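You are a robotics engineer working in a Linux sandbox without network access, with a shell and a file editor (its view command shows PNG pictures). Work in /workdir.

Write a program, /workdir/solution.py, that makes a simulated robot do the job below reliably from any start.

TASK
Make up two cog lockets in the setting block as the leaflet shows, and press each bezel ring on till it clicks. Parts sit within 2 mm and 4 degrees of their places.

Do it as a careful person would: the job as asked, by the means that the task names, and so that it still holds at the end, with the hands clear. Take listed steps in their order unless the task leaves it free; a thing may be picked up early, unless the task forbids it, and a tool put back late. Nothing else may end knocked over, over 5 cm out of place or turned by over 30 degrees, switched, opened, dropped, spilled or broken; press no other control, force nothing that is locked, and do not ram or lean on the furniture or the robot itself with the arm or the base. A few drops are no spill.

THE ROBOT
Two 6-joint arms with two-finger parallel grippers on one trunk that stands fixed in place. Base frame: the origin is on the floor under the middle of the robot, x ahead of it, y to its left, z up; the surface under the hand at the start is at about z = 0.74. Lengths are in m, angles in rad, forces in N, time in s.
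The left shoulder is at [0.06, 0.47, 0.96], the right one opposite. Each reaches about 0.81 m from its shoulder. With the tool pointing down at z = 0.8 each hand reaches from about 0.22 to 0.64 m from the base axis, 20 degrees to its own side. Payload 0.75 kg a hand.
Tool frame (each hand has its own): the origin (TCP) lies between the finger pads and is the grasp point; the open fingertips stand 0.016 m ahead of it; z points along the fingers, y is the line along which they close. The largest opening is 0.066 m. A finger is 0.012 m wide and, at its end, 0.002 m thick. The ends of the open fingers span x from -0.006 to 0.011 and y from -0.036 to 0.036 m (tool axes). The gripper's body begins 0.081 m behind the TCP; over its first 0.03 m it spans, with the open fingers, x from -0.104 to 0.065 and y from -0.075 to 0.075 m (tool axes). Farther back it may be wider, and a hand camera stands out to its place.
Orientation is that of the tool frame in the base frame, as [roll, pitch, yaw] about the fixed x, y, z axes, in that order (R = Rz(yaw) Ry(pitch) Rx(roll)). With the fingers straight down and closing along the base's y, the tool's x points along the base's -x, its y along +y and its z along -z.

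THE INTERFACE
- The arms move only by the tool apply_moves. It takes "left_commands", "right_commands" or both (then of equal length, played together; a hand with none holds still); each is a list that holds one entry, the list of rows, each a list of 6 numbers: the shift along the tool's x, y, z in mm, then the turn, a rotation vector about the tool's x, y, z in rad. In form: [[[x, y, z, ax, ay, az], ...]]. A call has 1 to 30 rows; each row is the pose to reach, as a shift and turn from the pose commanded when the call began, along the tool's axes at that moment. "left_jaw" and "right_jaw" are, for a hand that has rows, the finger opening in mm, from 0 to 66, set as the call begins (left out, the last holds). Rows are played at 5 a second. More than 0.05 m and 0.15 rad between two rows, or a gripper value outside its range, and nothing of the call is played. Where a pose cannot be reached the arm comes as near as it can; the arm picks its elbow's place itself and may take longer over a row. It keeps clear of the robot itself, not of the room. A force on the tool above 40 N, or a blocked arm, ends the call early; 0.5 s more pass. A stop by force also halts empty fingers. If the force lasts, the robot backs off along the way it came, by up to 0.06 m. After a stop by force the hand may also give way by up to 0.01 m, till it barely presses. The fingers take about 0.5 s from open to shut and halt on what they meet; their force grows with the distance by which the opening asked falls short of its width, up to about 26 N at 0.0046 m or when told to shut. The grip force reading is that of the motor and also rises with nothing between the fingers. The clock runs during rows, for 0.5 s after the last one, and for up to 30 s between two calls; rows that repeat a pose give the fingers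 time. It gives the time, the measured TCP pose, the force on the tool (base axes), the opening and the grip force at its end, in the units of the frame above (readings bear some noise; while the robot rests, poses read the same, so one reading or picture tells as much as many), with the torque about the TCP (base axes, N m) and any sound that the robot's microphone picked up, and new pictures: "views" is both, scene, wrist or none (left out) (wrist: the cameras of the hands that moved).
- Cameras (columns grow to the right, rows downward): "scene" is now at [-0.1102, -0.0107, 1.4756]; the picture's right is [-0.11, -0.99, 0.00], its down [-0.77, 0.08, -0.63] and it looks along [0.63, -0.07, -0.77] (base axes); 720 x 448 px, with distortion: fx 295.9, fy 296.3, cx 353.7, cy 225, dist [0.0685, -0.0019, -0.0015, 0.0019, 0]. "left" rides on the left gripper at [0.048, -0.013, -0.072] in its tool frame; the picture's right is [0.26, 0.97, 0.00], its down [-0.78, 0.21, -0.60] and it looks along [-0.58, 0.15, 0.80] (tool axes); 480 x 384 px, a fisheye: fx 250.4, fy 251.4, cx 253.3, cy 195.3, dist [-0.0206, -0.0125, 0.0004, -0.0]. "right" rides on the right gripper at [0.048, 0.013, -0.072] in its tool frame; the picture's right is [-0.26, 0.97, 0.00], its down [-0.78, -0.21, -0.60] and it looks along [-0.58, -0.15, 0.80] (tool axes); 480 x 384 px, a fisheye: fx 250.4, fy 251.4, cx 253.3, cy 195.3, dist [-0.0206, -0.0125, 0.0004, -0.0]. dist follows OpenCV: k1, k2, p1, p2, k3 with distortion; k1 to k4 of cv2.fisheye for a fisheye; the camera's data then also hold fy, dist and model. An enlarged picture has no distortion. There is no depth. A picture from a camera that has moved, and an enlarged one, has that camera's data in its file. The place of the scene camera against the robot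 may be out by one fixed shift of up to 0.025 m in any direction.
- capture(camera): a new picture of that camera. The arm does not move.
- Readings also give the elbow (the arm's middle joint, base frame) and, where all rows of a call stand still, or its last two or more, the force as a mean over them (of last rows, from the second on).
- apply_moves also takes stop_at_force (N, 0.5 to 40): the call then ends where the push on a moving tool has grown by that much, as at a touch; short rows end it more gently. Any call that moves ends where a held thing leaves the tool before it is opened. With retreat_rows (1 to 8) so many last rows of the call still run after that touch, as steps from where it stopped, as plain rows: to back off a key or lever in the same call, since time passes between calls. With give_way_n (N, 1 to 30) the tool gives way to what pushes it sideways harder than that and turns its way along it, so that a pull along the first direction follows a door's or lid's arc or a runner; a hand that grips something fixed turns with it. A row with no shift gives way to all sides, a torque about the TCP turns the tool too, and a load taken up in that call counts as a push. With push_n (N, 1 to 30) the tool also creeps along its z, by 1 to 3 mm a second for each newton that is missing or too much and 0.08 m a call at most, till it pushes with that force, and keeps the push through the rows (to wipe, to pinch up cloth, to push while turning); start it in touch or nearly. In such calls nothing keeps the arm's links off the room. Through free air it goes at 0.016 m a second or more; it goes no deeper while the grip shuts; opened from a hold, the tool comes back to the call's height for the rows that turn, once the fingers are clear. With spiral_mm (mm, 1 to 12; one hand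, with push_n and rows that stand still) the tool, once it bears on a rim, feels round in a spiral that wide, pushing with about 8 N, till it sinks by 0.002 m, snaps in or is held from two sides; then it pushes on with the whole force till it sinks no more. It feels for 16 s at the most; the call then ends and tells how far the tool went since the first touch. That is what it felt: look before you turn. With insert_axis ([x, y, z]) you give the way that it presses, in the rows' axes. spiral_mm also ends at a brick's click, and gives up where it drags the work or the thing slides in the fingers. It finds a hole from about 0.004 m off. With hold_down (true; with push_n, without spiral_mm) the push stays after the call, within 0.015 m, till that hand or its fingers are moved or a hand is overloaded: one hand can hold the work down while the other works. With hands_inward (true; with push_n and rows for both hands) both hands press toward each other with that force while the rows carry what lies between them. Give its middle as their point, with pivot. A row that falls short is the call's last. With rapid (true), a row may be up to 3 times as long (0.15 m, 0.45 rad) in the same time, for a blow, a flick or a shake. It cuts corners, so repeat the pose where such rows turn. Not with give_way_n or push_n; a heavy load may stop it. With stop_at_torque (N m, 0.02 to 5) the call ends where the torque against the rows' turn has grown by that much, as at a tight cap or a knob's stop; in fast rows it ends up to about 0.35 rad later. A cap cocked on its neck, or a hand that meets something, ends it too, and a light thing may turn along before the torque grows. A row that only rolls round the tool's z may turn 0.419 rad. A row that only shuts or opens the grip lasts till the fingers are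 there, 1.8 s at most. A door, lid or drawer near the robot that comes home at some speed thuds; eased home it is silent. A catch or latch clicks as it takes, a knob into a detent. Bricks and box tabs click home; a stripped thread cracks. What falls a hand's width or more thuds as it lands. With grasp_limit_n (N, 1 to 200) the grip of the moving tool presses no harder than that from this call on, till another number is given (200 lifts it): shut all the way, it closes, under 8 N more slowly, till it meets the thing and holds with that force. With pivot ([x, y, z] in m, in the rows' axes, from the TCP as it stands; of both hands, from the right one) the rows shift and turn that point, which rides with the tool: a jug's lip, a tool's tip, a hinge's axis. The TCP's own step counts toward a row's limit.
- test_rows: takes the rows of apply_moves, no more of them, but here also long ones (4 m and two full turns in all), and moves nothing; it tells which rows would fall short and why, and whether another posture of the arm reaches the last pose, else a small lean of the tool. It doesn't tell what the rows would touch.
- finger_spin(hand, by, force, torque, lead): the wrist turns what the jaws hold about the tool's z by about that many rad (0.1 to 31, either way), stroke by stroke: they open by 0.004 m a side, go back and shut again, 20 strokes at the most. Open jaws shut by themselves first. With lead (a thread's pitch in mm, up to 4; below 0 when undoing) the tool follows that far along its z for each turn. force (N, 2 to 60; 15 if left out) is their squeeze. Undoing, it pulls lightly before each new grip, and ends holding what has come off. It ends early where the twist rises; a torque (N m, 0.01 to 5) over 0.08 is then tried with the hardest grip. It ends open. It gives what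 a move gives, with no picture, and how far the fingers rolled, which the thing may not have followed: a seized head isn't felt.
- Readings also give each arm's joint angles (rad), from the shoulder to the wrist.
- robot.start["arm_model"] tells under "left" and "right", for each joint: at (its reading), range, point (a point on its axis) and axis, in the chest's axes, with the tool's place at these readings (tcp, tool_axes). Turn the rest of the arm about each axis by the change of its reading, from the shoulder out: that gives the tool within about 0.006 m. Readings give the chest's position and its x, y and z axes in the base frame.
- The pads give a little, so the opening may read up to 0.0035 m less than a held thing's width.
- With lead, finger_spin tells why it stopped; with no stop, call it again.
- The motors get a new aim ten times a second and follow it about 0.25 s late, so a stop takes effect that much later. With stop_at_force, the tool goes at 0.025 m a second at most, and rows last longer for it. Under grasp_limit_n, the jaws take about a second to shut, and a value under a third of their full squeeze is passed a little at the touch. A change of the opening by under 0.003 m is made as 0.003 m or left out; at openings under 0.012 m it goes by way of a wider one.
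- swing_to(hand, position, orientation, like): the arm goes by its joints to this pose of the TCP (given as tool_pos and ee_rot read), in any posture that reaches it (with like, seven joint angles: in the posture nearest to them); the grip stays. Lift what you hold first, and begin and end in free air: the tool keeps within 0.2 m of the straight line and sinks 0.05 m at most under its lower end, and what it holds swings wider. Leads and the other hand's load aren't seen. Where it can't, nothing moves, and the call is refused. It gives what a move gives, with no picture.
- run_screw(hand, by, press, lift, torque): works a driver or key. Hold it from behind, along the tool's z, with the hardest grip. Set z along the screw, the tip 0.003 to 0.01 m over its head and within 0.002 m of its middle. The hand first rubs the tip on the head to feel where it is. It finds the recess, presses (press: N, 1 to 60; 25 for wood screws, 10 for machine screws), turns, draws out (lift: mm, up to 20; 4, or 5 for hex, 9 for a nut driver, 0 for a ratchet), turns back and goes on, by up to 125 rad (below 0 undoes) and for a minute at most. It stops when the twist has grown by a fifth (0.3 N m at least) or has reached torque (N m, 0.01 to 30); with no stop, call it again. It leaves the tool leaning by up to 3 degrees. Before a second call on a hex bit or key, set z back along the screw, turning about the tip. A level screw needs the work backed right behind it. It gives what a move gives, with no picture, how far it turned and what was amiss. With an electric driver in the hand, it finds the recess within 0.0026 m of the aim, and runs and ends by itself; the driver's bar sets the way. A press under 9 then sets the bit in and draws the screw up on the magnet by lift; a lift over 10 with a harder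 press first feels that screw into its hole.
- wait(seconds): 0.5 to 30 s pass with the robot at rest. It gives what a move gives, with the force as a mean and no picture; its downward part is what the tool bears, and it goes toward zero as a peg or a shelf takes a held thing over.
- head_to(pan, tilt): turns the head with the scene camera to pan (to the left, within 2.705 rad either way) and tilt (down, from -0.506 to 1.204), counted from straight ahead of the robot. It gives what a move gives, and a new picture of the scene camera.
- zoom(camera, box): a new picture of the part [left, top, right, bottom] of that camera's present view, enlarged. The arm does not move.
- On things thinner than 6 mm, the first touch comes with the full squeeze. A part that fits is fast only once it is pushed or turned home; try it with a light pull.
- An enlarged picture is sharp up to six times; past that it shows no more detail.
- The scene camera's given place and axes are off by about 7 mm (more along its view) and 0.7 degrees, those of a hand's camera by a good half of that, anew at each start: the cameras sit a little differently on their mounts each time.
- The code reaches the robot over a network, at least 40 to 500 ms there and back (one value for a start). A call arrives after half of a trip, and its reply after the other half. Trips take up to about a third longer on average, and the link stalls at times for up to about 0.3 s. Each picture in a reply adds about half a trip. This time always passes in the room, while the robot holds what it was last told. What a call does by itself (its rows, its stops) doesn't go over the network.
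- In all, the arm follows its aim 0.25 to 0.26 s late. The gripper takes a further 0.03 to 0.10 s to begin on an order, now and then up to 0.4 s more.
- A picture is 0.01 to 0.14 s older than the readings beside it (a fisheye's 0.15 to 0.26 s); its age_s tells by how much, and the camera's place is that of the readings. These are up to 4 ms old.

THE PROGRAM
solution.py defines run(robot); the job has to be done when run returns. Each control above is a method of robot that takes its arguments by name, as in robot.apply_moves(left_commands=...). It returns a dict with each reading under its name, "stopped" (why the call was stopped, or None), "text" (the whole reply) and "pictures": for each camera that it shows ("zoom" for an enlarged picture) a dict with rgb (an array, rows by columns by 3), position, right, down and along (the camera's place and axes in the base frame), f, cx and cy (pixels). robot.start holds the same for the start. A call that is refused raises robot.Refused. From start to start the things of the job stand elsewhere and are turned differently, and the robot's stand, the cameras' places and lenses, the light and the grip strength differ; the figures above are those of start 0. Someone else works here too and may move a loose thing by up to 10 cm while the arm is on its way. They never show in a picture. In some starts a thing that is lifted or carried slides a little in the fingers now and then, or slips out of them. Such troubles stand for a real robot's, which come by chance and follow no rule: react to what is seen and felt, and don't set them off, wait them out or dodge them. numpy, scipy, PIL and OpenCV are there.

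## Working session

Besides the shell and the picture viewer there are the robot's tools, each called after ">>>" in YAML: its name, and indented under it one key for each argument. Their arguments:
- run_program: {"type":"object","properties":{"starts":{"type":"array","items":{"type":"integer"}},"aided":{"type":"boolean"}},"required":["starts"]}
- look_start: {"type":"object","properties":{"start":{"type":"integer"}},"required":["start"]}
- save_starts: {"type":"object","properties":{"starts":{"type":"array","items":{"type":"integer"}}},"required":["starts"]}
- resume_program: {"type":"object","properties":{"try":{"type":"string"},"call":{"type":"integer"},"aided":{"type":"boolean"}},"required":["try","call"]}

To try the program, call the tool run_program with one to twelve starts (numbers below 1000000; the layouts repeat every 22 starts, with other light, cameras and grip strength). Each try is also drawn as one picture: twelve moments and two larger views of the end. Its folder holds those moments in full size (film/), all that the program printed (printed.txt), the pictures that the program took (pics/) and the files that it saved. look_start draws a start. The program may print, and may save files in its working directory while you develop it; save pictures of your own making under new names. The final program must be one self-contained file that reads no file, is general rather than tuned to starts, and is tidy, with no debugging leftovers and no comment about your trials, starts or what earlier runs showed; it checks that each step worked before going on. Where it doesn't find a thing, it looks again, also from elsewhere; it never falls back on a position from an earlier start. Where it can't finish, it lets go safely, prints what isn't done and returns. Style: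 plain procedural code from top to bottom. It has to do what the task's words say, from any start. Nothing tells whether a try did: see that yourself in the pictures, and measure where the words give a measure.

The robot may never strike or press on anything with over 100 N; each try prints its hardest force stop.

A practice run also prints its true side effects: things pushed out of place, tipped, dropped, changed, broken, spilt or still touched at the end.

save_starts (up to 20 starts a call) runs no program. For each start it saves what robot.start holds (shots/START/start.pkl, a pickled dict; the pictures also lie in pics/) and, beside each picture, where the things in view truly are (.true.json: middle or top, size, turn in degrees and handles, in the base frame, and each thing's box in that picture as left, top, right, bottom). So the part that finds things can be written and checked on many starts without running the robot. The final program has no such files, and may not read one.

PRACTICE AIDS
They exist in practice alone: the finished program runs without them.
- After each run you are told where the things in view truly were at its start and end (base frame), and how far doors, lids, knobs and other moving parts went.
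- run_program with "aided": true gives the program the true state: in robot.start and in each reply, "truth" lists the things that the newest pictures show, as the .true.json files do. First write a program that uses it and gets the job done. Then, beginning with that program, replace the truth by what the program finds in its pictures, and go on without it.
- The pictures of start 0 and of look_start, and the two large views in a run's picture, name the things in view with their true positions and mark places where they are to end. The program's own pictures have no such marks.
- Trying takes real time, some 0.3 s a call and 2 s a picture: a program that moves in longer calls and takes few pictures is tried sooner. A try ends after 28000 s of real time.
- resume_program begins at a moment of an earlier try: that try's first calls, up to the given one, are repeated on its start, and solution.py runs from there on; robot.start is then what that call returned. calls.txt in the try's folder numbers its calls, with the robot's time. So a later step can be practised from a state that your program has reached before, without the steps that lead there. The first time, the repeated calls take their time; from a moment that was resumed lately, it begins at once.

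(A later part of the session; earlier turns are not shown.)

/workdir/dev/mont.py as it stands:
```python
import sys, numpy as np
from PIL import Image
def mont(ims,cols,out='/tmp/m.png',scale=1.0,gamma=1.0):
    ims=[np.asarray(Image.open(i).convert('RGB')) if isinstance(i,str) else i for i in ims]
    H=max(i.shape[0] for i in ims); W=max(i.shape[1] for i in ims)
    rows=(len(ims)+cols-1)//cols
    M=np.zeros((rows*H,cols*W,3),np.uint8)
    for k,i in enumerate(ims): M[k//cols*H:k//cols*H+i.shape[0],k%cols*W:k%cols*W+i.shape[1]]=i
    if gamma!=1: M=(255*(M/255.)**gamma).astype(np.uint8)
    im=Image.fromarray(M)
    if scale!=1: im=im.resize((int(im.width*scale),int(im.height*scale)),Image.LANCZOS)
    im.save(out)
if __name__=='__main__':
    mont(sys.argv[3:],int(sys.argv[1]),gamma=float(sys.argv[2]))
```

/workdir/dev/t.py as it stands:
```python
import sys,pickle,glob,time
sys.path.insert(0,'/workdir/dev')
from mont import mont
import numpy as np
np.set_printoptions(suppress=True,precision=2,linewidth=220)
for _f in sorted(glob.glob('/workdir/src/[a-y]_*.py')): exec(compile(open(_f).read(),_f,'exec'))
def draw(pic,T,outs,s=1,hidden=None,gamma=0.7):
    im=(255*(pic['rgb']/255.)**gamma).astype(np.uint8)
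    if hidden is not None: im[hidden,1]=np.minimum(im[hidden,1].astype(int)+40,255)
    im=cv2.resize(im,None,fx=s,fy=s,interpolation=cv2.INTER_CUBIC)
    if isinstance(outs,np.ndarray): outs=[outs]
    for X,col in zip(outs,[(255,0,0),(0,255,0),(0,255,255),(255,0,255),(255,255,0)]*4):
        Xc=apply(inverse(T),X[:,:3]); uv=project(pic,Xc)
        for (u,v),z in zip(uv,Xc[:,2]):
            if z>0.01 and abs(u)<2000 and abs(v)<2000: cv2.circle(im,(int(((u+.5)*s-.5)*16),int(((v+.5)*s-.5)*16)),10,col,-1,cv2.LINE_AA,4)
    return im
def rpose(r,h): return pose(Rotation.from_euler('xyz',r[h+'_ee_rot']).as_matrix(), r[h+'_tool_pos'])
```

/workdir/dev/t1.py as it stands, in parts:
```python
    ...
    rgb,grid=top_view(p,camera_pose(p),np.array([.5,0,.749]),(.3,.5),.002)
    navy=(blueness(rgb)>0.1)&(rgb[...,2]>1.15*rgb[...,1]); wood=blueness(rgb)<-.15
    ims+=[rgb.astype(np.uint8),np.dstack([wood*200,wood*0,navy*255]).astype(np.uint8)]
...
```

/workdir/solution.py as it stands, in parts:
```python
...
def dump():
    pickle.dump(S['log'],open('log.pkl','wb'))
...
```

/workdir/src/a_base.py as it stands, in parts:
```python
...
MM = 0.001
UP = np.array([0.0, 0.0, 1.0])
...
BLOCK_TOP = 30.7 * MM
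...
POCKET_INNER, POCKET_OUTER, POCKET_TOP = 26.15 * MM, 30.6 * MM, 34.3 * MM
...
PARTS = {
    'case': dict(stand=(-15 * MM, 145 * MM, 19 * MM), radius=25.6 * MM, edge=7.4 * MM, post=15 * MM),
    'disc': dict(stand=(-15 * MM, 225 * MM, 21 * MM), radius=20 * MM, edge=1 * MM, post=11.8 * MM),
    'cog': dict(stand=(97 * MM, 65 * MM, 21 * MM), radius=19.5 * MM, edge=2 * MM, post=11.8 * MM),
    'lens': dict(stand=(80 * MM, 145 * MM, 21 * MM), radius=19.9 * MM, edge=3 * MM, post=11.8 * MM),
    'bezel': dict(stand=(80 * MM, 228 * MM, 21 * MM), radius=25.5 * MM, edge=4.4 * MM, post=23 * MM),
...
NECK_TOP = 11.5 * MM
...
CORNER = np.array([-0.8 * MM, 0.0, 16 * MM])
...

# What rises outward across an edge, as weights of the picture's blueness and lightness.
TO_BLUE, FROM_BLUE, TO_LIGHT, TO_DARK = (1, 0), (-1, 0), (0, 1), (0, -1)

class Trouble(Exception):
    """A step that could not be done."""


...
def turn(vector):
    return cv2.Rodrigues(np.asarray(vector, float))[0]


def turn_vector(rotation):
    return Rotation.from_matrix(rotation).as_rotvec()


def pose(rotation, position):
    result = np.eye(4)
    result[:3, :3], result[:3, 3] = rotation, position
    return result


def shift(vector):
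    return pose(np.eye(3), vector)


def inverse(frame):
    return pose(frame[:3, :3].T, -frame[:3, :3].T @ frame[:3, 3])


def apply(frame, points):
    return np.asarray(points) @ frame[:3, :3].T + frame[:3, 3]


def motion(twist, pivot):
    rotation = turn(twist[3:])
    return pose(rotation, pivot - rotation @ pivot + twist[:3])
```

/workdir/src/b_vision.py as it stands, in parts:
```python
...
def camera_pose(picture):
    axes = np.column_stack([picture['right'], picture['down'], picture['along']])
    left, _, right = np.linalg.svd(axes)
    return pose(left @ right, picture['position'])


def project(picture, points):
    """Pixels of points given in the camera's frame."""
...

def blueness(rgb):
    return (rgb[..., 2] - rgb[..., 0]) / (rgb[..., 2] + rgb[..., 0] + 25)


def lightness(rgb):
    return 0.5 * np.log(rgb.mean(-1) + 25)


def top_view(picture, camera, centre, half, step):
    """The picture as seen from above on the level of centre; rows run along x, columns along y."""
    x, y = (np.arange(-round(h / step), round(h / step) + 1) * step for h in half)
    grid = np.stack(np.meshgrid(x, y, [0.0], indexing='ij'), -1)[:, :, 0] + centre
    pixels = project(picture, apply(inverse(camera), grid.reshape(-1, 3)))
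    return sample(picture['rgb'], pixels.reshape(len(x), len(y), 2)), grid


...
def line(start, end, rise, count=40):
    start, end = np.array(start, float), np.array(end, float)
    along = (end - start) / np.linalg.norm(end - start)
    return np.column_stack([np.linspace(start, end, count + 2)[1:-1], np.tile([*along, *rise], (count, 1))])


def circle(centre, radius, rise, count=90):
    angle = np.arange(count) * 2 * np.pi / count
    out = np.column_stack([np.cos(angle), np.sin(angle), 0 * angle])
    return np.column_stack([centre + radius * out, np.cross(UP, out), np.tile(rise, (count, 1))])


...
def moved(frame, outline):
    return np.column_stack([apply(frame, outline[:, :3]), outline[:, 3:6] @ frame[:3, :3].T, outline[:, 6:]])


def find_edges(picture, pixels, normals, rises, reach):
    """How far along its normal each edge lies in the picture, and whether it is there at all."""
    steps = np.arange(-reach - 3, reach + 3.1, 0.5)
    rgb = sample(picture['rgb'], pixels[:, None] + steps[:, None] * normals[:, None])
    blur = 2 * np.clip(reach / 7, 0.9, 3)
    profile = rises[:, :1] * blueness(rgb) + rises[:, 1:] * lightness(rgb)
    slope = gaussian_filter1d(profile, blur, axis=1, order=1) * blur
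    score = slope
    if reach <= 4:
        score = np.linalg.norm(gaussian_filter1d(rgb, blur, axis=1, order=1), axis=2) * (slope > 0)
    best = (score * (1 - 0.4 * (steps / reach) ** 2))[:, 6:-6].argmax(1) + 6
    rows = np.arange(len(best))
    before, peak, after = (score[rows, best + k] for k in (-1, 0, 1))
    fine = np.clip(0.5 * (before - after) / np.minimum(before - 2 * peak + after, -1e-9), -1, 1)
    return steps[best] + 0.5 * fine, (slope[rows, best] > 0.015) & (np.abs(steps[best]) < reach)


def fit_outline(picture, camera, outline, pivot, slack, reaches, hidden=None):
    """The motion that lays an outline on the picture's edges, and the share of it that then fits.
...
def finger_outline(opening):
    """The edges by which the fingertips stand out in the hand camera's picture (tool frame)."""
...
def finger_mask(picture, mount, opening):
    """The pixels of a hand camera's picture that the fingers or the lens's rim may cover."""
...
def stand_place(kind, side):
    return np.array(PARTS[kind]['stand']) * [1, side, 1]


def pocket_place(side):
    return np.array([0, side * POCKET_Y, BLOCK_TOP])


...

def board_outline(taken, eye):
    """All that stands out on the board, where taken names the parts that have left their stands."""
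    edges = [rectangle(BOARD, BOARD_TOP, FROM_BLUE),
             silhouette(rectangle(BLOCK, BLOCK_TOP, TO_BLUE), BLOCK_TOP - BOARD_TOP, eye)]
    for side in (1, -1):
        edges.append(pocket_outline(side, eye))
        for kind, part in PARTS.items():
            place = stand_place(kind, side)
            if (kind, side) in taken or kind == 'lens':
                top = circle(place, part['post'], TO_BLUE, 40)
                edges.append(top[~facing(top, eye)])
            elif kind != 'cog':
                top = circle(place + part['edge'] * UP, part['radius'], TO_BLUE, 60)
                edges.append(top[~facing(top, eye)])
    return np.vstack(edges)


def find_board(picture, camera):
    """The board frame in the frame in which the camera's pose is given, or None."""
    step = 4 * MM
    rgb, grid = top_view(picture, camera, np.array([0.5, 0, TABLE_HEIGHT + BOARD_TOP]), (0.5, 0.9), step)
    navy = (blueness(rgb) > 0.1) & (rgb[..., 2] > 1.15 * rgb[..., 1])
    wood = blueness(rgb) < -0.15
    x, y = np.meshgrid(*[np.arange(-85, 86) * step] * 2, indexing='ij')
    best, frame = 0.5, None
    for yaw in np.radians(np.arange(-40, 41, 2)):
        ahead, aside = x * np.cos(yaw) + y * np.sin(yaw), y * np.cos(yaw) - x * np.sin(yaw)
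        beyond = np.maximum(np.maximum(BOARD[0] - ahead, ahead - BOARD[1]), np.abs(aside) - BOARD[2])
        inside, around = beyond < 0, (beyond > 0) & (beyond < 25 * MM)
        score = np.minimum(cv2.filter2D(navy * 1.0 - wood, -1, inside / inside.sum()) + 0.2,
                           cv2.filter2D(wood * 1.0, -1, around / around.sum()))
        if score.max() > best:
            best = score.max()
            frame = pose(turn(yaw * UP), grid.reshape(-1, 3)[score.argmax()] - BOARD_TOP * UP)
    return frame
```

View /tmp/m.png

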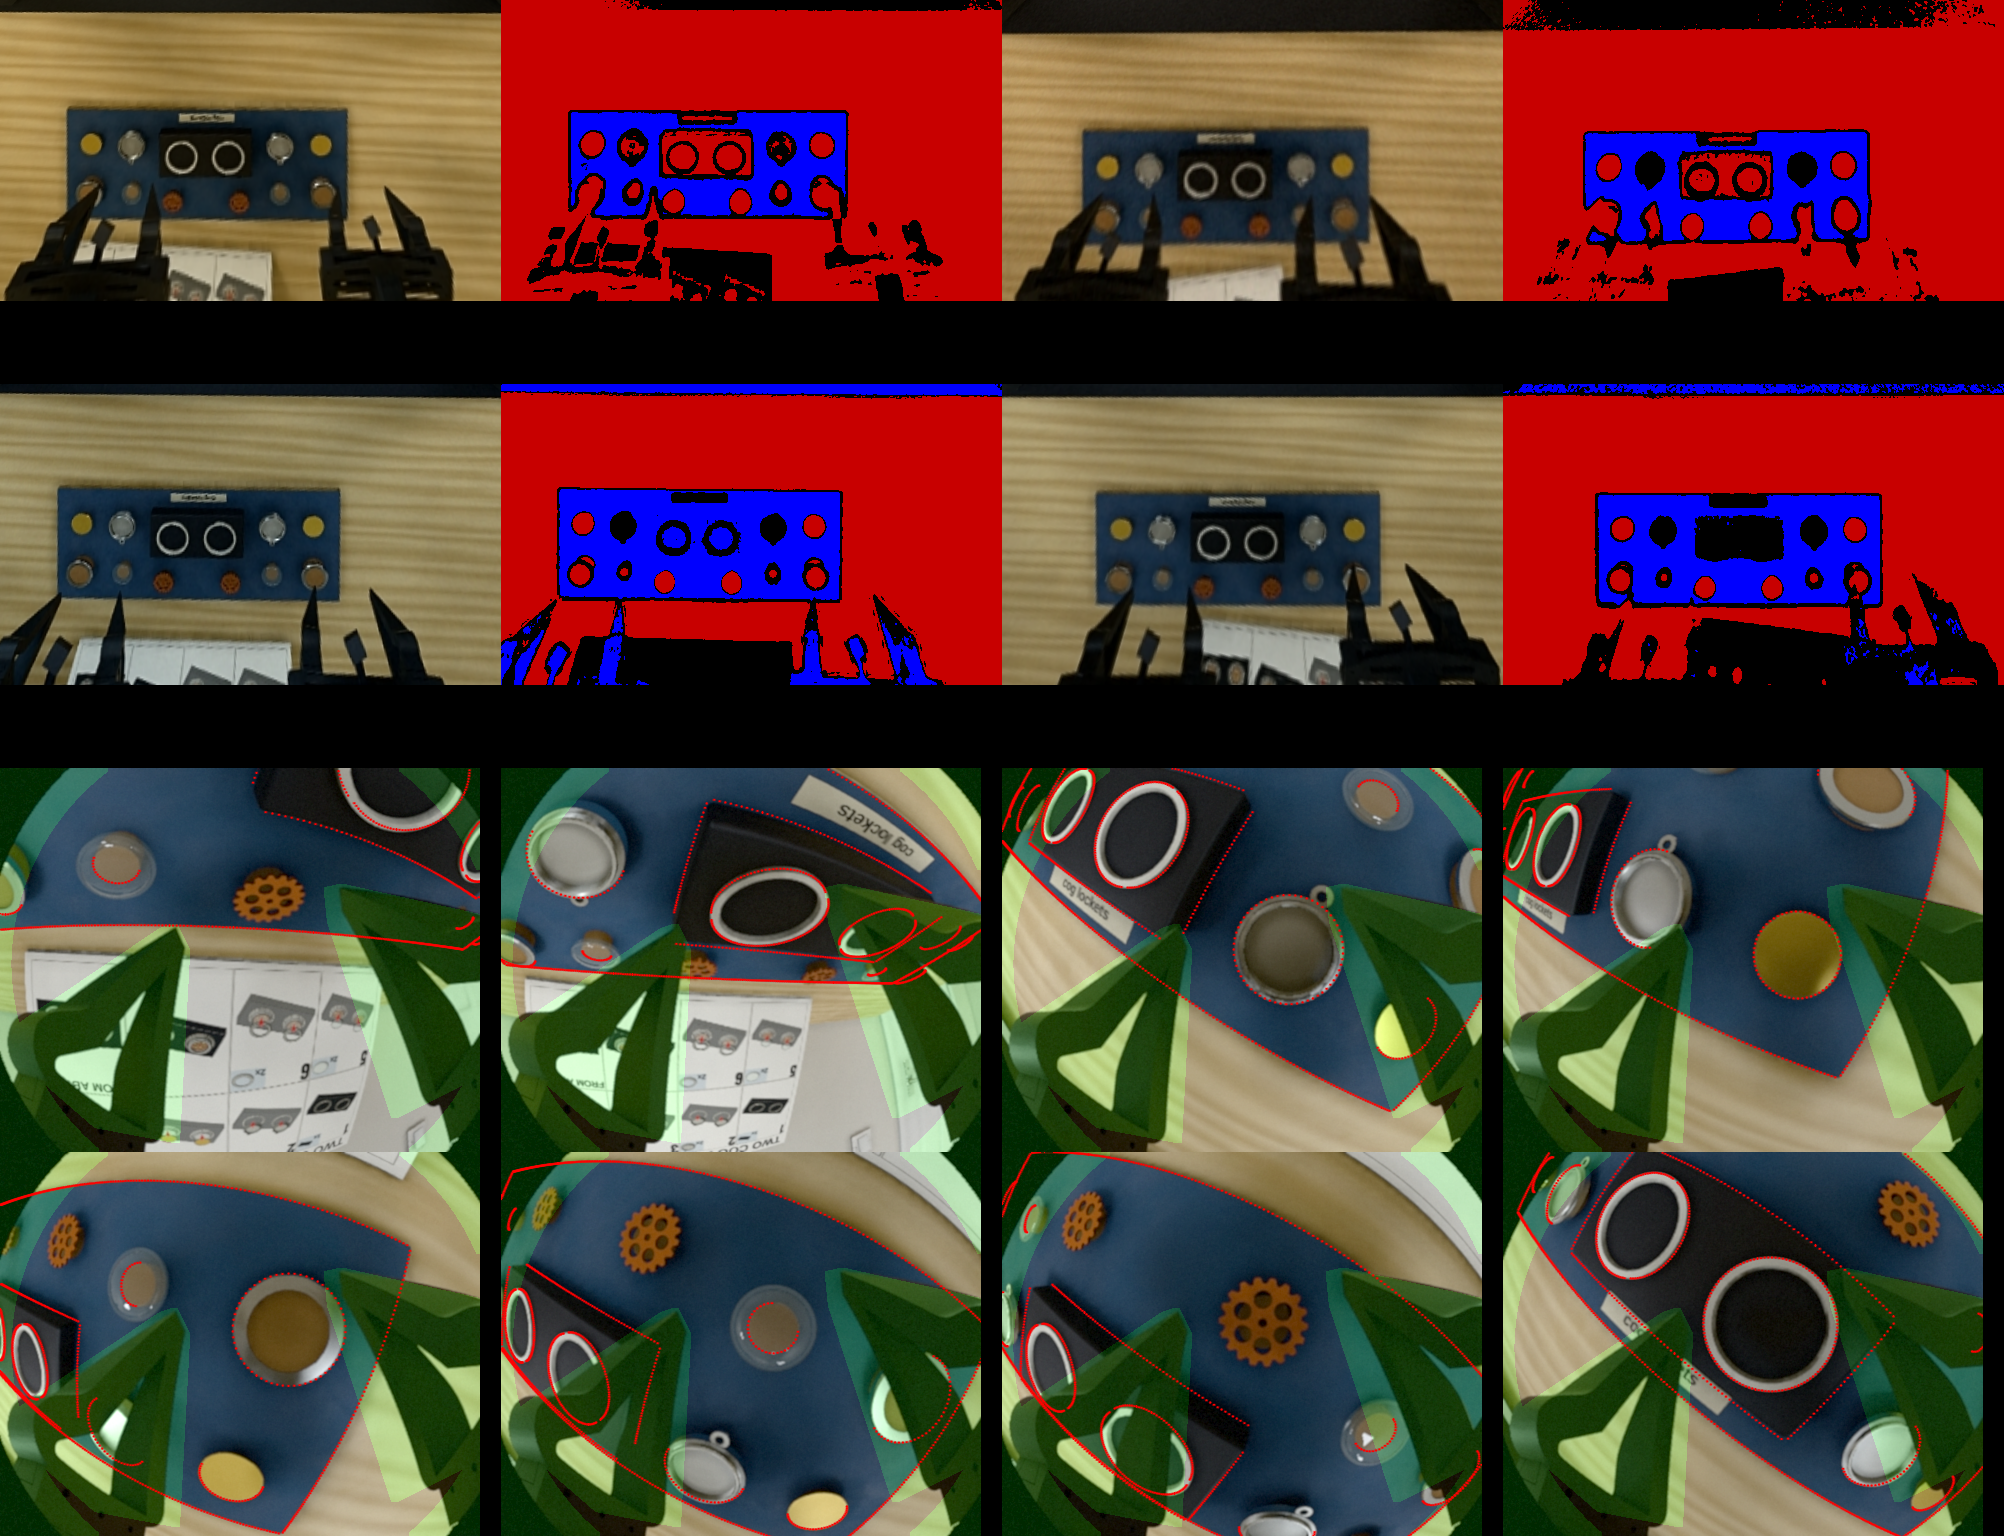

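```bash
cd /workdir/src; python3 - <<'EOF'
s=open('b_vision.py').read()
s=s.replace("cv2.filter2D(navy * 1.0 - wood, -1, inside / inside.sum()) + 0.2","cv2.filter2D(navy * 1.0, -1, inside / inside.sum()) + 0.2")
open('b_vision.py','w').write(s)
EOF
cd /workdir/dev; cat > t2.py <<'EOF'
from t import *
F=shift([.482,-.1,.74]); ims=[]
L=pickle.load(open(f'/workdir/runs/005_start3/log.pkl','rb')); M=inverse(rpose(L[0][1],'right'))@camera_pose(L[0][1]['pictures']['right'])
for i,kind in ((48,'cog'),(32,'case'),(40,'bezel'),(44,'lens')):
    p=L[i][1]['pictures']['right']; z=L[i+1][1]['pictures']['zoom']
    C=inverse(F)@camera_pose(p); O=board_outline(set(),C[:3,3]); H=finger_mask(p,M,.066)
    D,q=fit_outline(p,C,O,apply(C,[0,0,.11]),[.01]*3+[.05]*3,(30,30,20,12,6,4,3),H)
    Z=inverse(D)@inverse(F)@camera_pose(z)
    rgb,g=top_view(z,Z,stand_place(kind,-1)+PARTS[kind]['edge']*UP,(.036,.036),.0001)
    im=(255*(rgb/255)**.7).astype(np.uint8)
    for k in range(-30,31,10): im[360+k*10,::4]=(0,255,0); im[::4,360+k*10]=(0,255,0)
    ims.append(im)
mont(ims,2)
EOF
python3 t2.py
```

```text
(no output)
```

View /tmp/m.png

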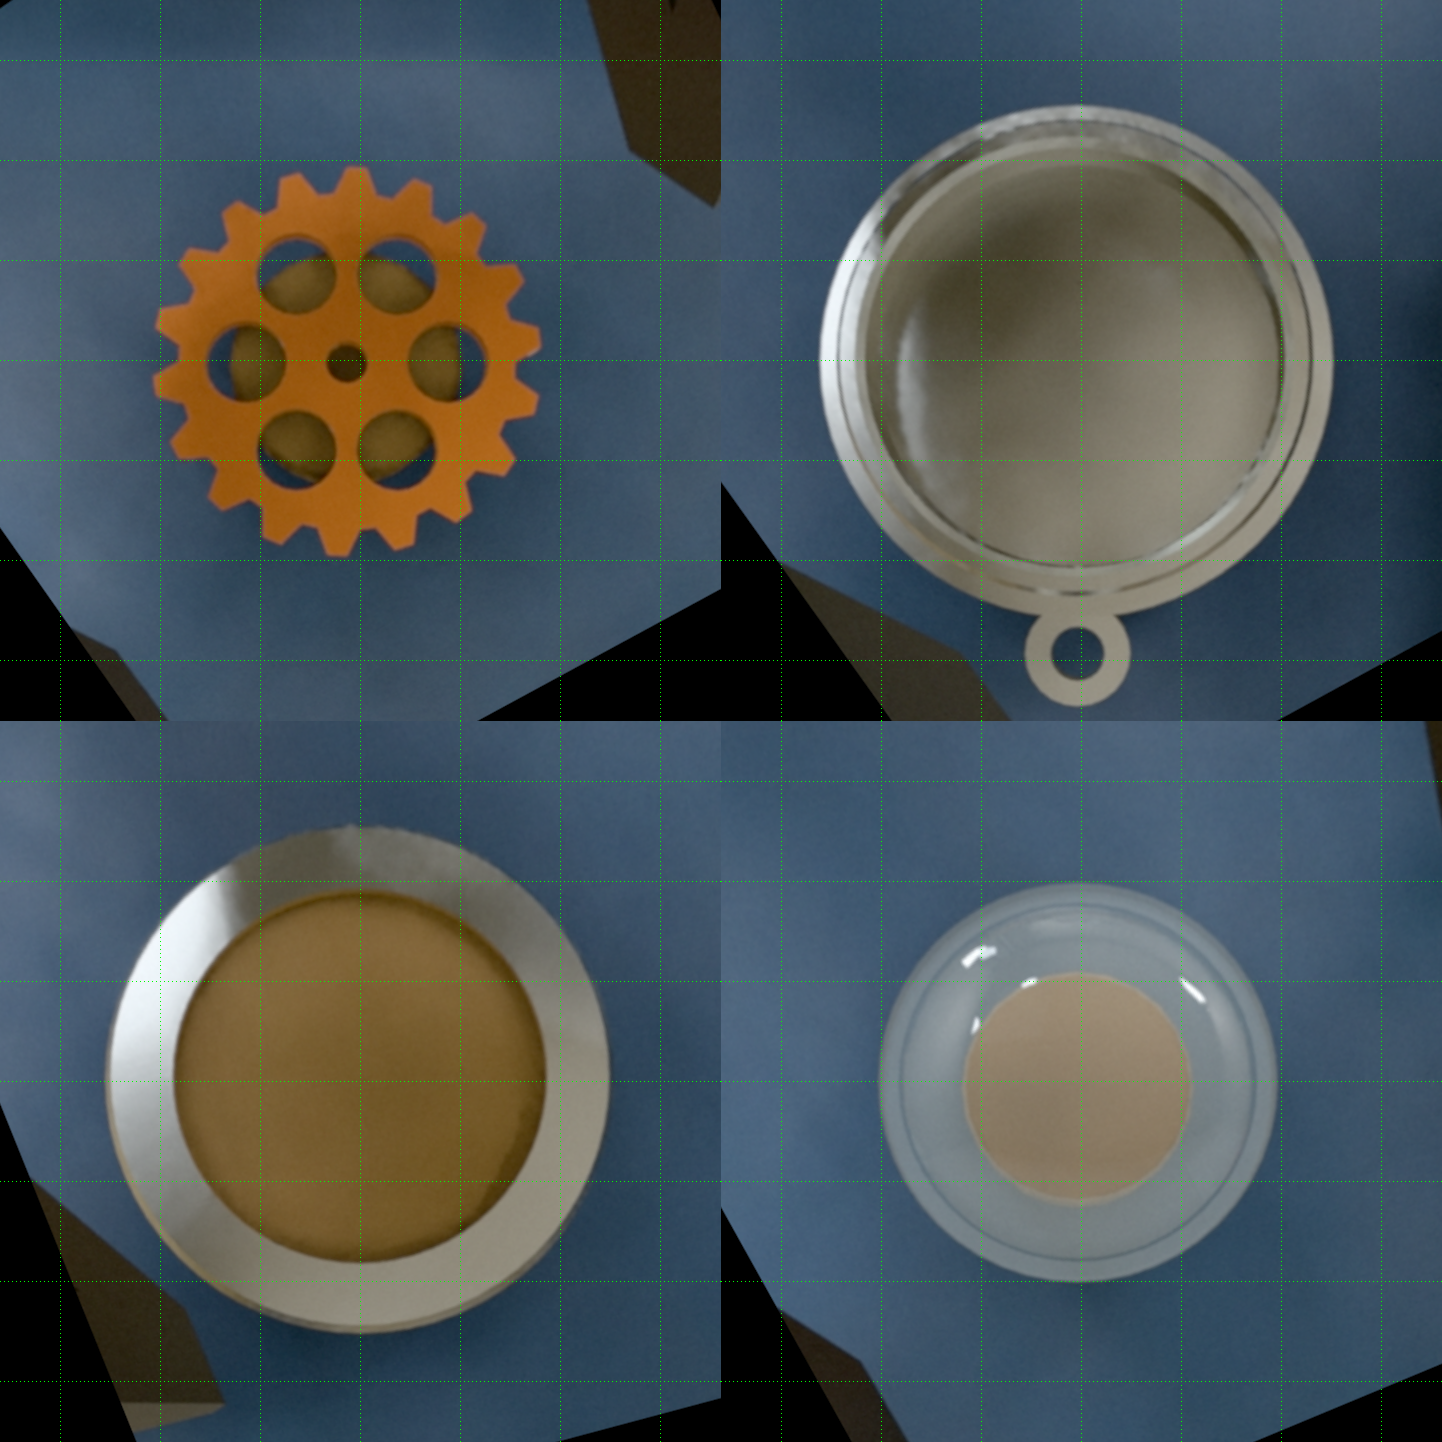

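```bash
cd /workdir/src; python3 - <<'EOF'
s=open('a_base.py').read()
a=s.index("# What rises outward"); b=s.index("class Trouble")
s=s[:a]+'''# What rises outward across an edge, as weights of the logarithms of red, green and blue.
TO_BLUE = np.array([-0.5, 0.0, 0.5])
TO_LIGHT = np.array([0.17, 0.17, 0.17])
TO_RED = np.array([1.0, -1.0, 0.0])

LEAN = 0.5
JOINTS = [0, 1, 3, 4, 5, 6]
ZOOM_BOX = [135, 70, 375, 262]


'''+s[b:]
open('a_base.py','w').write(s)
s=open('b_vision.py').read()
a=s.index("def blueness"); b=s.index("def top_view")
s=s[:a]+'''def tone(rgb, weights):
    return (np.log(rgb + 15.0) * weights).sum(-1)


'''+s[b:]
s=s.replace("rises[:, :1] * blueness(rgb) + rises[:, 1:] * lightness(rgb)","tone(rgb, rises[:, None])")
s=s.replace("blueness(rgb)","tone(rgb, TO_BLUE)").replace("FROM_BLUE","-TO_BLUE").replace("TO_DARK","-TO_LIGHT")
s=s.replace('''def board_outline(''','''def hole(centre, radius, rise, count=30):
    return circle(centre, radius, rise, count) * [1, 1, 1, -1, -1, -1, 1, 1, 1]


def part_outline(kind):
    """A part's outline from above, about the middle of its underside."""
    top = PARTS[kind]['edge'] * UP
    rim = circle(top, PARTS[kind]['radius'], TO_BLUE, 120)
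    if kind == 'case':
        bail = top + [29.3 * MM, 0, 0]
        loop = circle(bail, 5.3 * MM, TO_BLUE, 40)
        return np.vstack([rim[6:-5], loop[loop[:, 0] > 27 * MM], hole(bail, 2.7 * MM, TO_BLUE)])
    if kind == 'cog':
        tooth = MM * np.array([(16.7, -2.1, 2), (19.45, -1.25, 2), (19.45, 1.25, 2), (16.7, 2.1, 2)])
        tooth = np.vstack([line(a, b, -TO_RED, 3) for a, b in zip(tooth, tooth[1:])])
        window = hole(top + [0, 10.15 * MM, 0], 3.95 * MM, -TO_RED)
        return np.vstack([moved(pose(turn(np.radians(20 * k - 2) * UP), 0), tooth) for k in range(18)]
                         + [moved(pose(turn(np.radians(60 * k) * UP), 0), window) for k in range(6)])
    return rim


def board_outline(''')
open('b_vision.py','w').write(s)
EOF
cat > c_arm.py <<'EOF'
# ---------------------------------------------------------------- arms
# A hand's frame lies midway between the lowest corners of its leaning fingers; it is level, with
# x the way the fingers lean and y the line along which they close.

def tool_in_hand(lean):
    rotation = turn([0, -lean, 0]) @ np.diag([1.0, -1.0, -1.0])
    return pose(rotation, -rotation @ CORNER)


def hand_at(position, heading):
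    return pose(turn(heading * UP), position)


def read_tool(reply, name):
    return pose(Rotation.from_euler('xyz', reply[name + '_ee_rot']).as_matrix(), reply[name + '_tool_pos'])


def forward(arm, angles):
    """The tool's pose at these joint angles, and its Jacobian."""
    frame, axes, points = arm['chest'], [], []
    for axis, point, change in zip(arm['axes'], arm['points'], angles - arm['zero']):
        axes.append(frame[:3, :3] @ axis)
        points.append(apply(frame, point))
        frame = frame @ motion(np.r_[0, 0, 0, axis * change], point)
    frame = frame @ arm['tool']
    return frame, np.hstack([np.cross(axes, frame[:3, 3] - points), axes]).T


def joint_angles(arm, tool, angles):
    """The joint angles, near those given, that put the tool at this pose."""
    for _ in range(100):
        frame, jacobian = forward(arm, angles)
        error = np.r_[tool[:3, 3] - frame[:3, 3], turn_vector(tool[:3, :3] @ frame[:3, :3].T)]
        if np.abs(error).max() < 1e-6:
            return angles
        step = np.linalg.solve(jacobian.T @ jacobian + 1e-7 * np.eye(6), jacobian.T @ error)
        angles = angles + step * min(1, 0.3 / np.abs(step).max())
    raise Trouble(f"the {arm['name']} arm cannot reach its goal")


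def read_angles(arm, reply):
    name = arm['name']
    return joint_angles(arm, read_tool(reply, name), np.array(reply[name + '_joint angles'])[JOINTS])


def make_arm(robot, name):
    start = robot.start
    model = start['arm_model'][name]
    axes = np.array(model['axis'])[JOINTS]
    left, _, right = np.linalg.svd(np.array(model['tool_axes']).T)
    arm = dict(robot=robot, name=name, side=1 if name == 'left' else -1, reply=start,
               chest=pose(np.array(start['chest axes']).T, start['chest position']),
               axes=axes / np.linalg.norm(axes, axis=1)[:, None], points=np.array(model['point'])[JOINTS],
               zero=np.array(model['at'])[JOINTS], tool=pose(left @ right, model['tcp']),
               fingers=np.eye(4), lag=np.zeros(6))
    arm['shoulder'] = apply(arm['chest'], arm['points'][1])
    arm['command'] = read_angles(arm, start)
    to_tool = inverse(read_tool(start, name))
    arm['mount'] = to_tool @ camera_pose(start['pictures'][name])
    arm['zoom_mount'] = to_tool @ camera_pose(robot.zoom(camera=name, box=ZOOM_BOX)['pictures']['zoom'])
    return arm


def opening(arm):
    return arm['reply'][arm['name'] + '_grip_width']


def hand_in_tool(arm):
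    return arm['fingers'] @ inverse(tool_in_hand(LEAN))


def hand_now(arm):
    return arm['to_board'] @ read_tool(arm['reply'], arm['name']) @ hand_in_tool(arm)


def bearing(arm, place):
    """The direction from the arm's shoulder to a place on the board, and the distance."""
    x, y, _ = place - apply(arm['board'], arm['shoulder'])
    return np.arctan2(y, x), np.hypot(x, y)


def angles_for(arm, hand):
    """The joint angles for a hand's pose on the board, with the camera on the far side."""
    tool = inverse(arm['to_board']) @ hand @ inverse(hand_in_tool(arm))
    x, y, _ = tool[:3, 3] - arm['shoulder']
    return joint_angles(arm, tool, np.array([-arm['side'] * np.arctan2(y, x), 0.9, 1.2, 0, 0.9, -2.8]))


def play(arm, path, jaw=None, **options):
    """Commands the arm through these joint angles, a row for each."""
    name = arm['name']
    if jaw is not None:
        options[name + '_jaw'] = float(np.clip(jaw / MM, 0, 66))
    for first in range(0, len(path), 24):
        piece, origin = path[first:first + 24], inverse(forward(arm, arm['command'])[0])
        steps = [origin @ forward(arm, angles)[0] for angles in piece]
        rows = [np.r_[step[:3, 3] / MM, turn_vector(step[:3, :3])].tolist() for step in steps]
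        arm['reply'] = arm['robot'].apply_moves(**{name + '_commands': [rows]}, **options)
        arm['command'] = piece[-1]
        if arm['reply']['stopped']:
            arm['command'] = read_angles(arm, arm['reply'])
            return False
    return True


def ramp(arm, start, end, step=25 * MM):
    """Joint angles from start to end in rows short enough."""
    a, b = forward(arm, start)[0], forward(arm, end)[0]
    count = int(np.ceil(max(1, np.linalg.norm(a[:3, 3] - b[:3, 3]) / step, np.abs(end - start).sum() / 0.14)))
    return list(np.linspace(start, end, count + 1)[1:])


def travel(arm, *hands, jaw=None):
    """Moves the hand through these poses, without care for the last millimetres."""
    path = [arm['command']]
    for hand in hands:
        path += ramp(arm, path[-1], angles_for(arm, hand))
    if not play(arm, path[1:], jaw):
        raise Trouble(f"the {arm['name']} arm was stopped: {arm['reply']['stopped']}")


SWAY = np.array([0.018, 0.0, -0.04, 0.04, 0.0, 0.04])
DESCENT = np.array([1, 1, 0.75, 0.52, 0.33, 0.18, 0.08, 0.02, 0, 0])


def descend(arm, hand, rise=40 * MM, sink=0.0, jaw=None):
    """Brings the hand down onto a pose so that each joint comes in from the same side each time.

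    The joints' friction then leaves the same lag each time, which is added to the command. With
    sink, the command goes that much lower, to rest the hand lightly on what is there.
    """
    low, high = (angles_for(arm, shift(height * UP) @ hand) + arm['lag'] for height in (-sink, rise))
    path = ramp(arm, arm['command'], high)
    path += [high + SWAY] * 2 + [low + share * (high - low) for share in DESCENT]
    if not play(arm, path, jaw):
        raise Trouble(f"the {arm['name']} arm was stopped: {arm['reply']['stopped']}")


def settle(arm, hand, within=0.6 * MM, jaw=None):
    """Descends onto a pose in free air until the readings say that the hand is there."""
    for _ in range(6):
        descend(arm, hand, jaw=jaw)
        miss = np.linalg.norm(hand_now(arm)[:3, 3] - hand[:3, 3])
        note('settle', arm, (hand_now(arm)[:3, 3] - hand[:3, 3]) / MM, arm['lag'] * 1000)
        arm['lag'] = arm['lag'] + (angles_for(arm, hand) - read_angles(arm, arm['reply'])) * (0.9 if miss > MM else 0.5)
        if miss < within:
            return


def set_jaw(arm, jaw, rows=2, **options):
    play(arm, [arm['command']] * rows, jaw, **options)


EOF
cat > d_look.py <<'EOF'
# ---------------------------------------------------------------- looking

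def look(arm, taken, held=None, spread=0.0):
    """Finds from a picture where the hand's camera truly is over the board."""
    picture = arm['robot'].capture(camera=arm['name'])['pictures'][arm['name']]
    camera = arm['to_board'] @ camera_pose(picture)
    hidden = finger_mask(picture, inverse(arm['fingers']) @ arm['mount'], opening(arm))
    if held is not None:
        rim = apply(hand_in_tool(arm) @ held, circle(6 * MM * UP, 28 * MM, TO_BLUE)[:, :3])
        pixels = project(picture, apply(inverse(arm['mount']), rim))
        hidden |= cv2.fillConvexPoly(np.zeros(hidden.shape, np.uint8), pixels.astype(np.int32), 1) > 0
    best, share = None, 0.0
    steps = np.arange(-round(spread / 0.02), round(spread / 0.02) + 1) * 0.02
    for offset in [(x, y, 0) for x in steps for y in steps]:
        guess = shift(offset) @ camera
        change, fits = fit_outline(picture, guess, board_outline(taken, guess[:3, 3]), apply(guess, [0, 0, 0.11]),
                                   [0.01] * 3 + [0.05] * 3, (30, 30, 20, 12, 6, 4, 3), hidden)
        if fits > share:
            best, share = inverse(change) @ guess, fits
    note('look', arm, round(share, 2), (best[:3, 3] - camera[:3, 3]) / MM, np.degrees(turn_vector(best[:3, :3] @ camera[:3, :3].T)), camera=best, hidden=hidden, taken=set(taken))
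    if share < 0.4:
        raise Trouble('the board was not recognised')
    arm['to_board'] = best @ inverse(camera_pose(picture))


def close_up(arm):
    """An enlarged picture of what lies between the fingers, with the camera's and the hand's pose."""
    picture = arm['robot'].zoom(camera=arm['name'], box=ZOOM_BOX)['pictures']['zoom']
    camera = arm['to_board'] @ camera_pose(picture)
    view = dict(picture=picture, camera=camera, hand=camera @ inverse(arm['zoom_mount']) @ hand_in_tool(arm),
                hidden=finger_mask(picture, inverse(arm['fingers']) @ arm['zoom_mount'], opening(arm)))
    note('close_up', arm, view=view)
    return view


def locate(view, outline, guess, slack=(3 * MM, 3 * MM, 2 * MM), reaches=(16, 10, 6, 4, 3)):
    """The pose of a level thing that lies near a guess, and the share of its outline that fits."""
    change, share = fit_outline(view['picture'], view['camera'], moved(guess, outline), guess[:3, 3],
                                [*slack, 1e-5, 1e-5, 0.05], reaches, view['hidden'])
    note('locate', None, round(share, 2), (change @ guess)[:3, 3] / MM, np.degrees(turn_vector((change @ guess)[:3, :3])[2]), outline=moved(change @ guess, outline))
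    return change @ guess, share


def find_fingers(arm):
    """Measures where the fingers are against the hand's camera, over the bare table."""
    place = np.array([-0.135, arm['side'] * 0.26, 0.12])
    upright = inverse(tool_in_hand(LEAN))
    hand = hand_at(place, bearing(arm, place)[0] + arm['side'] * 0.25) @ tool_in_hand(0.15) @ upright
    travel(arm, shift(0.08 * UP) @ hand, hand, jaw=45 * MM)
    picture = arm['robot'].zoom(camera=arm['name'], box=ZOOM_BOX)['pictures']['zoom']
    arm['fingers'], share = fit_outline(picture, arm['zoom_mount'], finger_outline(opening(arm)), CORNER,
                                        [6 * MM] * 3 + [0.01] * 3, (45, 45, 30, 20, 10, 6, 4, 3))
    note('fingers', arm, share, (apply(arm['fingers'], CORNER) - CORNER) / MM)
    if share < 0.8:
        raise Trouble('the fingers were not recognised')


EOF
cat > /workdir/dev/harness.py <<'EOF'


# ---- development harness
import pickle as _pickle
LOG = []
def note(tag, arm=None, *a, **k):
    LOG.append(('note', tag, arm and arm['name'], a, k))
    if a:
        with np.printoptions(suppress=True, precision=2, linewidth=200):
            with open('notes.txt', 'a') as f: print(len(LOG) - 1, tag, arm['name'][0] if arm else '', *a, file=f)
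class _Robot:
    def __init__(self, robot): self._r = robot; self.start = robot.start; self.Refused = robot.Refused; self.n = 0; LOG.append(('start', robot.start))
    def __getattr__(self, name):
        def call(**k):
            r = getattr(self._r, name)(**k); self.n += 1
            LOG.append(('call', name, k, r, self.n)); return r
        return call
_run = run
def run(robot):
    try: _run(_Robot(robot))
    finally: _pickle.dump(LOG, open('log.pkl', 'wb'))
EOF
cat > /workdir/dev/build.sh <<'EOF'
#!/bin/sh
cd /workdir; cat src/[a-y]_*.py ${1:-src/z_run.py} dev/harness.py > solution.py; python3 -c "import ast;ast.parse(open('/workdir/solution.py').read())"
EOF
chmod +x /workdir/dev/build.sh
echo "
def note(*a,**k): pass" >> /workdir/dev/t.py
cat > /workdir/dev/x1.py <<'EOF'
GRIP = {'case': 3.0 * MM, 'disc': -1.8 * MM, 'cog': -1.3 * MM, 'lens': 0.3 * MM, 'bezel': 1.2 * MM}   # corner over the underside
REST = {'case': None}

def park(arm):
    place = np.array([-0.03, arm['side'] * 0.24, 0.16])
    now = hand_now(arm)
    travel(arm, shift([0, 0, max(0, 0.10 - now[2, 3])]) @ now, hand_at(place, bearing(arm, place)[0] + arm['side'] * 0.25))

def hand_for(part, held, heading):
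    hand = hand_at(np.zeros(3), heading)
    return shift(part - apply(hand, held)) @ hand

def move_part(arms, taken, kind, side, cases):
    stand, pocket = stand_place(kind, side), pocket_place(side)
    arm = min(arms, key=lambda a: max(bearing(a, stand)[1], bearing(a, pocket)[1]) - 0.05 * (a['side'] == side))
    for other in arms:
        if other is not arm and not other.get('parked'):
            park(other); other['parked'] = True
    arm['parked'] = False
    heading = arm['side'] * (max(arm['side'] * bearing(arm, p)[0] for p in (stand, pocket)) + 0.2)
    note('PART', arm, kind, side, heading)
    P = PARTS[kind]; width = 2 * P['radius']; outline = part_outline(kind)
    want = np.array([1.0 * MM, 0, -GRIP[kind]])
    part = shift(stand)
    travel(arm, shift(0.055 * UP) @ hand_for(stand, want, heading), jaw=width + 14 * MM)
    look(arm, taken)
    settle(arm, shift(0.014 * UP) @ hand_for(stand, want, heading), 1.5 * MM)
    look(arm, taken)
    part, share = locate(close_up(arm), outline, part)
    settle(arm, hand_for(part[:3, 3], want, heading))
    view = close_up(arm); part, share = locate(view, outline, part)
    note('before grip', arm, (inverse(view['hand']) @ part)[:3, 3] / MM)
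    set_jaw(arm, 0, 6, grasp_limit_n=6)
    view = close_up(arm); part, share = locate(view, outline, part)
    held = inverse(view['hand']) @ part
    note('gripped', arm, held[:3, 3] / MM, opening(arm) / MM, arm['reply'][arm['name'] + '_gripper_force'])
    taken.add((kind, side))
    travel(arm, shift(0.05 * UP) @ hand_now(arm))
    view = close_up(arm); part, share = locate(view, outline, view['hand'] @ held)
    held = inverse(view['hand']) @ part
    note('lifted', arm, held[:3, 3] / MM, opening(arm) / MM)
    # height of the hand when it rests
    rest = {'case': BLOCK_TOP - held[2, 3], 'bezel': BLOCK_TOP + NECK_TOP - 3.5 * MM - held[2, 3]}.get(kind, BLOCK_TOP + NECK_TOP)
    clear = {'case': 6 * MM, 'bezel': 7 * MM}.get(kind, 4 * MM)
    def goal(target, height):
        hand = hand_for(target, held[:3, 3], heading); hand[2, 3] = height; return hand
    travel(arm, goal(pocket, rest + 0.045))
    look(arm, taken, held)
    close_up(arm)
    settle(arm, goal(pocket, rest + 0.012), 1.5 * MM)
    look(arm, taken, held)
    ring = circle((POCKET_TOP - BLOCK_TOP) * UP, POCKET_OUTER, -TO_LIGHT, 150)
    target, share = locate(close_up(arm), ring, shift(pocket), reaches=(8, 6, 4, 3))
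    settle(arm, goal(target[:3, 3] + cases.get(side, 0), rest + clear), 0.5 * MM)
    view = close_up(arm); target, share = locate(view, ring, target, reaches=(6, 4, 3))
    note('above', arm, ((view['hand'] @ held)[:3, 3] - target[:3, 3]) / MM)
    for k in range(4):
        descend(arm, goal(target[:3, 3] + cases.get(side, 0), rest), sink=2.5 * MM)
        view = close_up(arm); target, share = locate(view, ring, target, reaches=(6, 4, 3))
        miss = (view['hand'] @ held)[:3, 3] - target[:3, 3] - cases.get(side, 0)
        note('down', arm, miss / MM, 'hand z', (view['hand'][2, 3] - target[2, 3]) / MM, arm['reply'][arm['name'] + '_contact_force'])
        if np.hypot(*miss[:2]) < 0.45 * MM or k == 3: break
        here = goal(target[:3, 3], rest)
        arm['lag'] = arm['lag'] + 0.7 * (angles_for(arm, shift([-miss[0], -miss[1], 0]) @ here) - angles_for(arm, here))
    set_jaw(arm, width + 3.5 * MM, 3)
    view = close_up(arm); target, share = locate(view, ring, target, reaches=(6, 4, 3))
    note('released', arm, ((view['hand'] @ held)[:3, 3] - target[:3, 3]) / MM, opening(arm) / MM)
    travel(arm, shift(0.025 * UP) @ hand_now(arm))
    set_jaw(arm, 66 * MM)
    look(arm, taken)
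    view = close_up(arm); target, share = locate(view, ring, shift(pocket), reaches=(8, 6, 4, 3))
    travel(arm, shift(0.03 * UP) @ hand_now(arm))
    return arm

def run(robot):
    arms = [make_arm(robot, n) for n in ('right', 'left')]
    scene = robot.start['pictures']['scene']
    board = find_board(scene, camera_pose(scene))
    taken = set()
    for arm in arms:
        arm['board'] = arm['to_board'] = inverse(board)
        find_fingers(arm)
        park(arm); arm['parked'] = True
        look(arm, taken, spread=0.06)
        arm['board'] = arm['to_board']
    cases = {}
    for kind in PARTS:
        for side in (-1, 1):
            move_part(arms, taken, kind, side, cases)
    for arm in arms: park(arm)
EOF
cd /workdir; dev/build.sh dev/x1.py; cat > dev/t3.py <<'EOF'
from t import *
exec(open('/workdir/dev/x1.py').read())
s=pickle.load(open('/workdir/shots/0/start.pkl','rb'))
class R:
    start=s
    def zoom(self,camera,box): return {'pictures':{'zoom':s['pictures'][camera]}}
for y in (-.1,-.05):
  for n in ('right','left'):
    arm=make_arm(R(),n); arm['board']=arm['to_board']=shift([-.482,-y,-.74])
    place = np.array([-0.135, arm['side'] * 0.26, 0.12])
    print(n,'fing',angles_for(arm,hand_at(place, bearing(arm, place)[0] + arm['side'] * 0.25) @ tool_in_hand(0.15) @ inverse(tool_in_hand(LEAN))))
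    place = np.array([-0.03, arm['side'] * 0.24, 0.16])
    print(n,'park',angles_for(arm,hand_at(place, bearing(arm, place)[0] + arm['side'] * 0.25)))
    for kind in PARTS:
      for side in (-1,1):
        stand, pocket = stand_place(kind, side), pocket_place(side)
        d=max(bearing(arm,stand)[1],bearing(arm,pocket)[1])
        if d>.70: continue
        heading = arm['side'] * (max(arm['side'] * bearing(arm, p)[0] for p in (stand, pocket)) + 0.2)
        try: print(n,kind,side,round(d,3),round(heading,2),angles_for(arm,hand_at(stand,heading)),angles_for(arm,hand_at(pocket+.012*UP,heading)))
        except Trouble as e: print(kind,side,d,e)
EOF
cd dev; python3 t3.py; python3 t1.py 2>&1 | head -3
```

```text
right fing [ 0.39 -0.05  2.31 -0.06  0.74 -2.82]
right park [ 0.4   0.02  2.15 -0.32  0.52 -2.57]
right case -1 0.533 0.3 [ 0.56  0.49  2.04 -0.82  0.17 -2.11] [ 0.74  0.59  1.72 -0.52  0.41 -2.27]
right case 1 0.656 0.58 [ 0.96  1.01  0.98 -0.28  0.7  -2.59] [ 0.82  0.73  1.44 -0.25  0.49 -2.71]
right disc -1 0.533 0.14 [ 0.4   0.43  2.18 -1.19  0.13 -1.73] [ 0.77  0.61  1.68 -0.61  0.51 -2.02]
right cog -1 0.602 0.33 [ 0.57  0.8   1.39 -0.25  0.47 -2.7 ] [ 0.73  0.59  1.73 -0.5   0.4  -2.32]
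right cog 1 0.677 0.5 [ 0.73  1.08  0.82 -0.16  0.76 -2.82] [ 0.83  0.74  1.43 -0.33  0.52 -2.56]
right lens -1 0.55 0.22 [ 0.47  0.67  1.66 -0.36  0.34 -2.59] [ 0.75  0.6   1.7  -0.58  0.46 -2.14]
right bezel -1 0.533 0.08 [ 0.32  0.61  1.8  -0.45  0.28 -2.49] [ 0.78  0.62  1.66 -0.63  0.55 -1.94]
left fing [ 0.84  0.27  1.86 -0.05  0.87 -2.84]
left park [ 0.76  0.31  1.74 -0.25  0.63 -2.66]
left case 1 0.674 -0.61 [ 0.85  0.77  1.46 -0.28  0.43 -2.68] [ 0.94  1.04  0.83 -0.22  0.81 -2.69]
left disc 1 0.674 -0.5 [ 0.75  0.63  1.74 -0.41  0.3  -2.53] [ 0.96  1.06  0.78 -0.28  0.86 -2.55]
left lens 1 0.674 -0.5 [ 0.74  0.99  1.   -0.18  0.67 -2.79] [ 0.96  1.06  0.78 -0.28  0.86 -2.55]
left bezel 1 0.674 -0.4 [ 0.64  0.82  1.35 -0.24  0.49 -2.71] [ 0.98  1.1   0.72 -0.33  0.93 -2.42]
right fing [ 0.53  0.01  2.23 -0.06  0.76 -2.83]
right park [ 0.51  0.08  2.08 -0.31  0.53 -2.59]
right case -1 0.564 0.39 [ 0.65  0.55  1.93 -0.61  0.21 -2.32] [ 0.8   0.67  1.57 -0.43  0.47 -2.4 ]
right case 1 0.696 0.63 [ 1.    1.25  0.49 -0.21  0.94 -2.69] [ 0.87  0.84  1.22 -0.2   0.6  -2.76]
right disc -1 0.564 0.25 [ 0.5   0.46  2.1  -0.94  0.15 -1.99] [ 0.83  0.69  1.53 -0.52  0.55 -2.17]
right cog -1 0.629 0.4 [ 0.64  0.89  1.22 -0.22  0.56 -2.75] [ 0.8   0.67  1.57 -0.42  0.47 -2.41]
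right lens -1 0.572 0.3 [ 0.54  0.73  1.55 -0.31  0.39 -2.64] [ 0.82  0.68  1.55 -0.49  0.52 -2.25]
right bezel -1 0.564 0.17 [ 0.41  0.64  1.73 -0.39  0.31 -2.55] [ 0.84  0.7   1.51 -0.56  0.6  -2.06]
left fing [ 0.76  0.17  2.01 -0.06  0.82 -2.84]
left park [ 0.69  0.22  1.88 -0.27  0.58 -2.63]
left case 1 0.635 -0.54 [ 0.79  0.68  1.65 -0.35  0.34 -2.59] [ 0.9   0.88  1.15 -0.28  0.66 -2.6 ]
left disc 1 0.635 -0.43 [ 0.68  0.56  1.88 -0.53  0.24 -2.4 ] [ 0.92  0.9   1.11 -0.36  0.71 -2.43]
left cog 1 0.69 -0.52 [ 0.75  1.16  0.66 -0.15  0.84 -2.83] [ 0.91  0.88  1.14 -0.3   0.67 -2.57]
left lens 1 0.635 -0.44 [ 0.68  0.88  1.23 -0.22  0.55 -2.75] [ 0.92  0.9   1.12 -0.35  0.7  -2.45]
left bezel 1 0.635 -0.33 [ 0.57  0.75  1.51 -0.29  0.42 -2.66] [ 0.94  0.92  1.07 -0.41  0.77 -2.29]
Traceback (most recent call last):
  File "/workdir/dev/t1.py", line 6, in <module>
    navy=(blueness(rgb)>0.1)&(rgb[...,2]>1.15*rgb[...,1]); wood=blueness(rgb)<-.15
```

```bash
cd /workdir; python3 - <<'EOF'
import re
def sub(f,a,b):
    s=open(f).read(); assert a in s,(f,a); open(f,'w').write(s.replace(a,b))
sub('src/a_base.py',"LEAN = 0.5\n","")
sub('src/c_arm.py',"inverse(tool_in_hand(LEAN))","inverse(tool_in_hand(arm['lean']))")
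sub('src/c_arm.py',"lag=np.zeros(6))","lag=np.zeros(6), lean=0.15)")
sub('src/d_look.py',"""    upright = inverse(tool_in_hand(LEAN))
    hand = hand_at(place, bearing(arm, place)[0] + arm['side'] * 0.25) @ tool_in_hand(0.15) @ upright
""","""    hand = hand_at(place, bearing(arm, place)[0] + arm['side'] * 0.25)
""")
sub('dev/x1.py',"    note('PART'","    arm['lean'] = float(np.interp(min(bearing(arm, p)[1] for p in (stand, pocket)), (0.43, 0.53), (0.35, 0.5)))\n    note('PART'")
sub('dev/x1.py',"        find_fingers(arm)\n","        find_fingers(arm); arm['lean'] = 0.45\n")
EOF
dev/build.sh dev/x1.py
```

```text
(no output)
```

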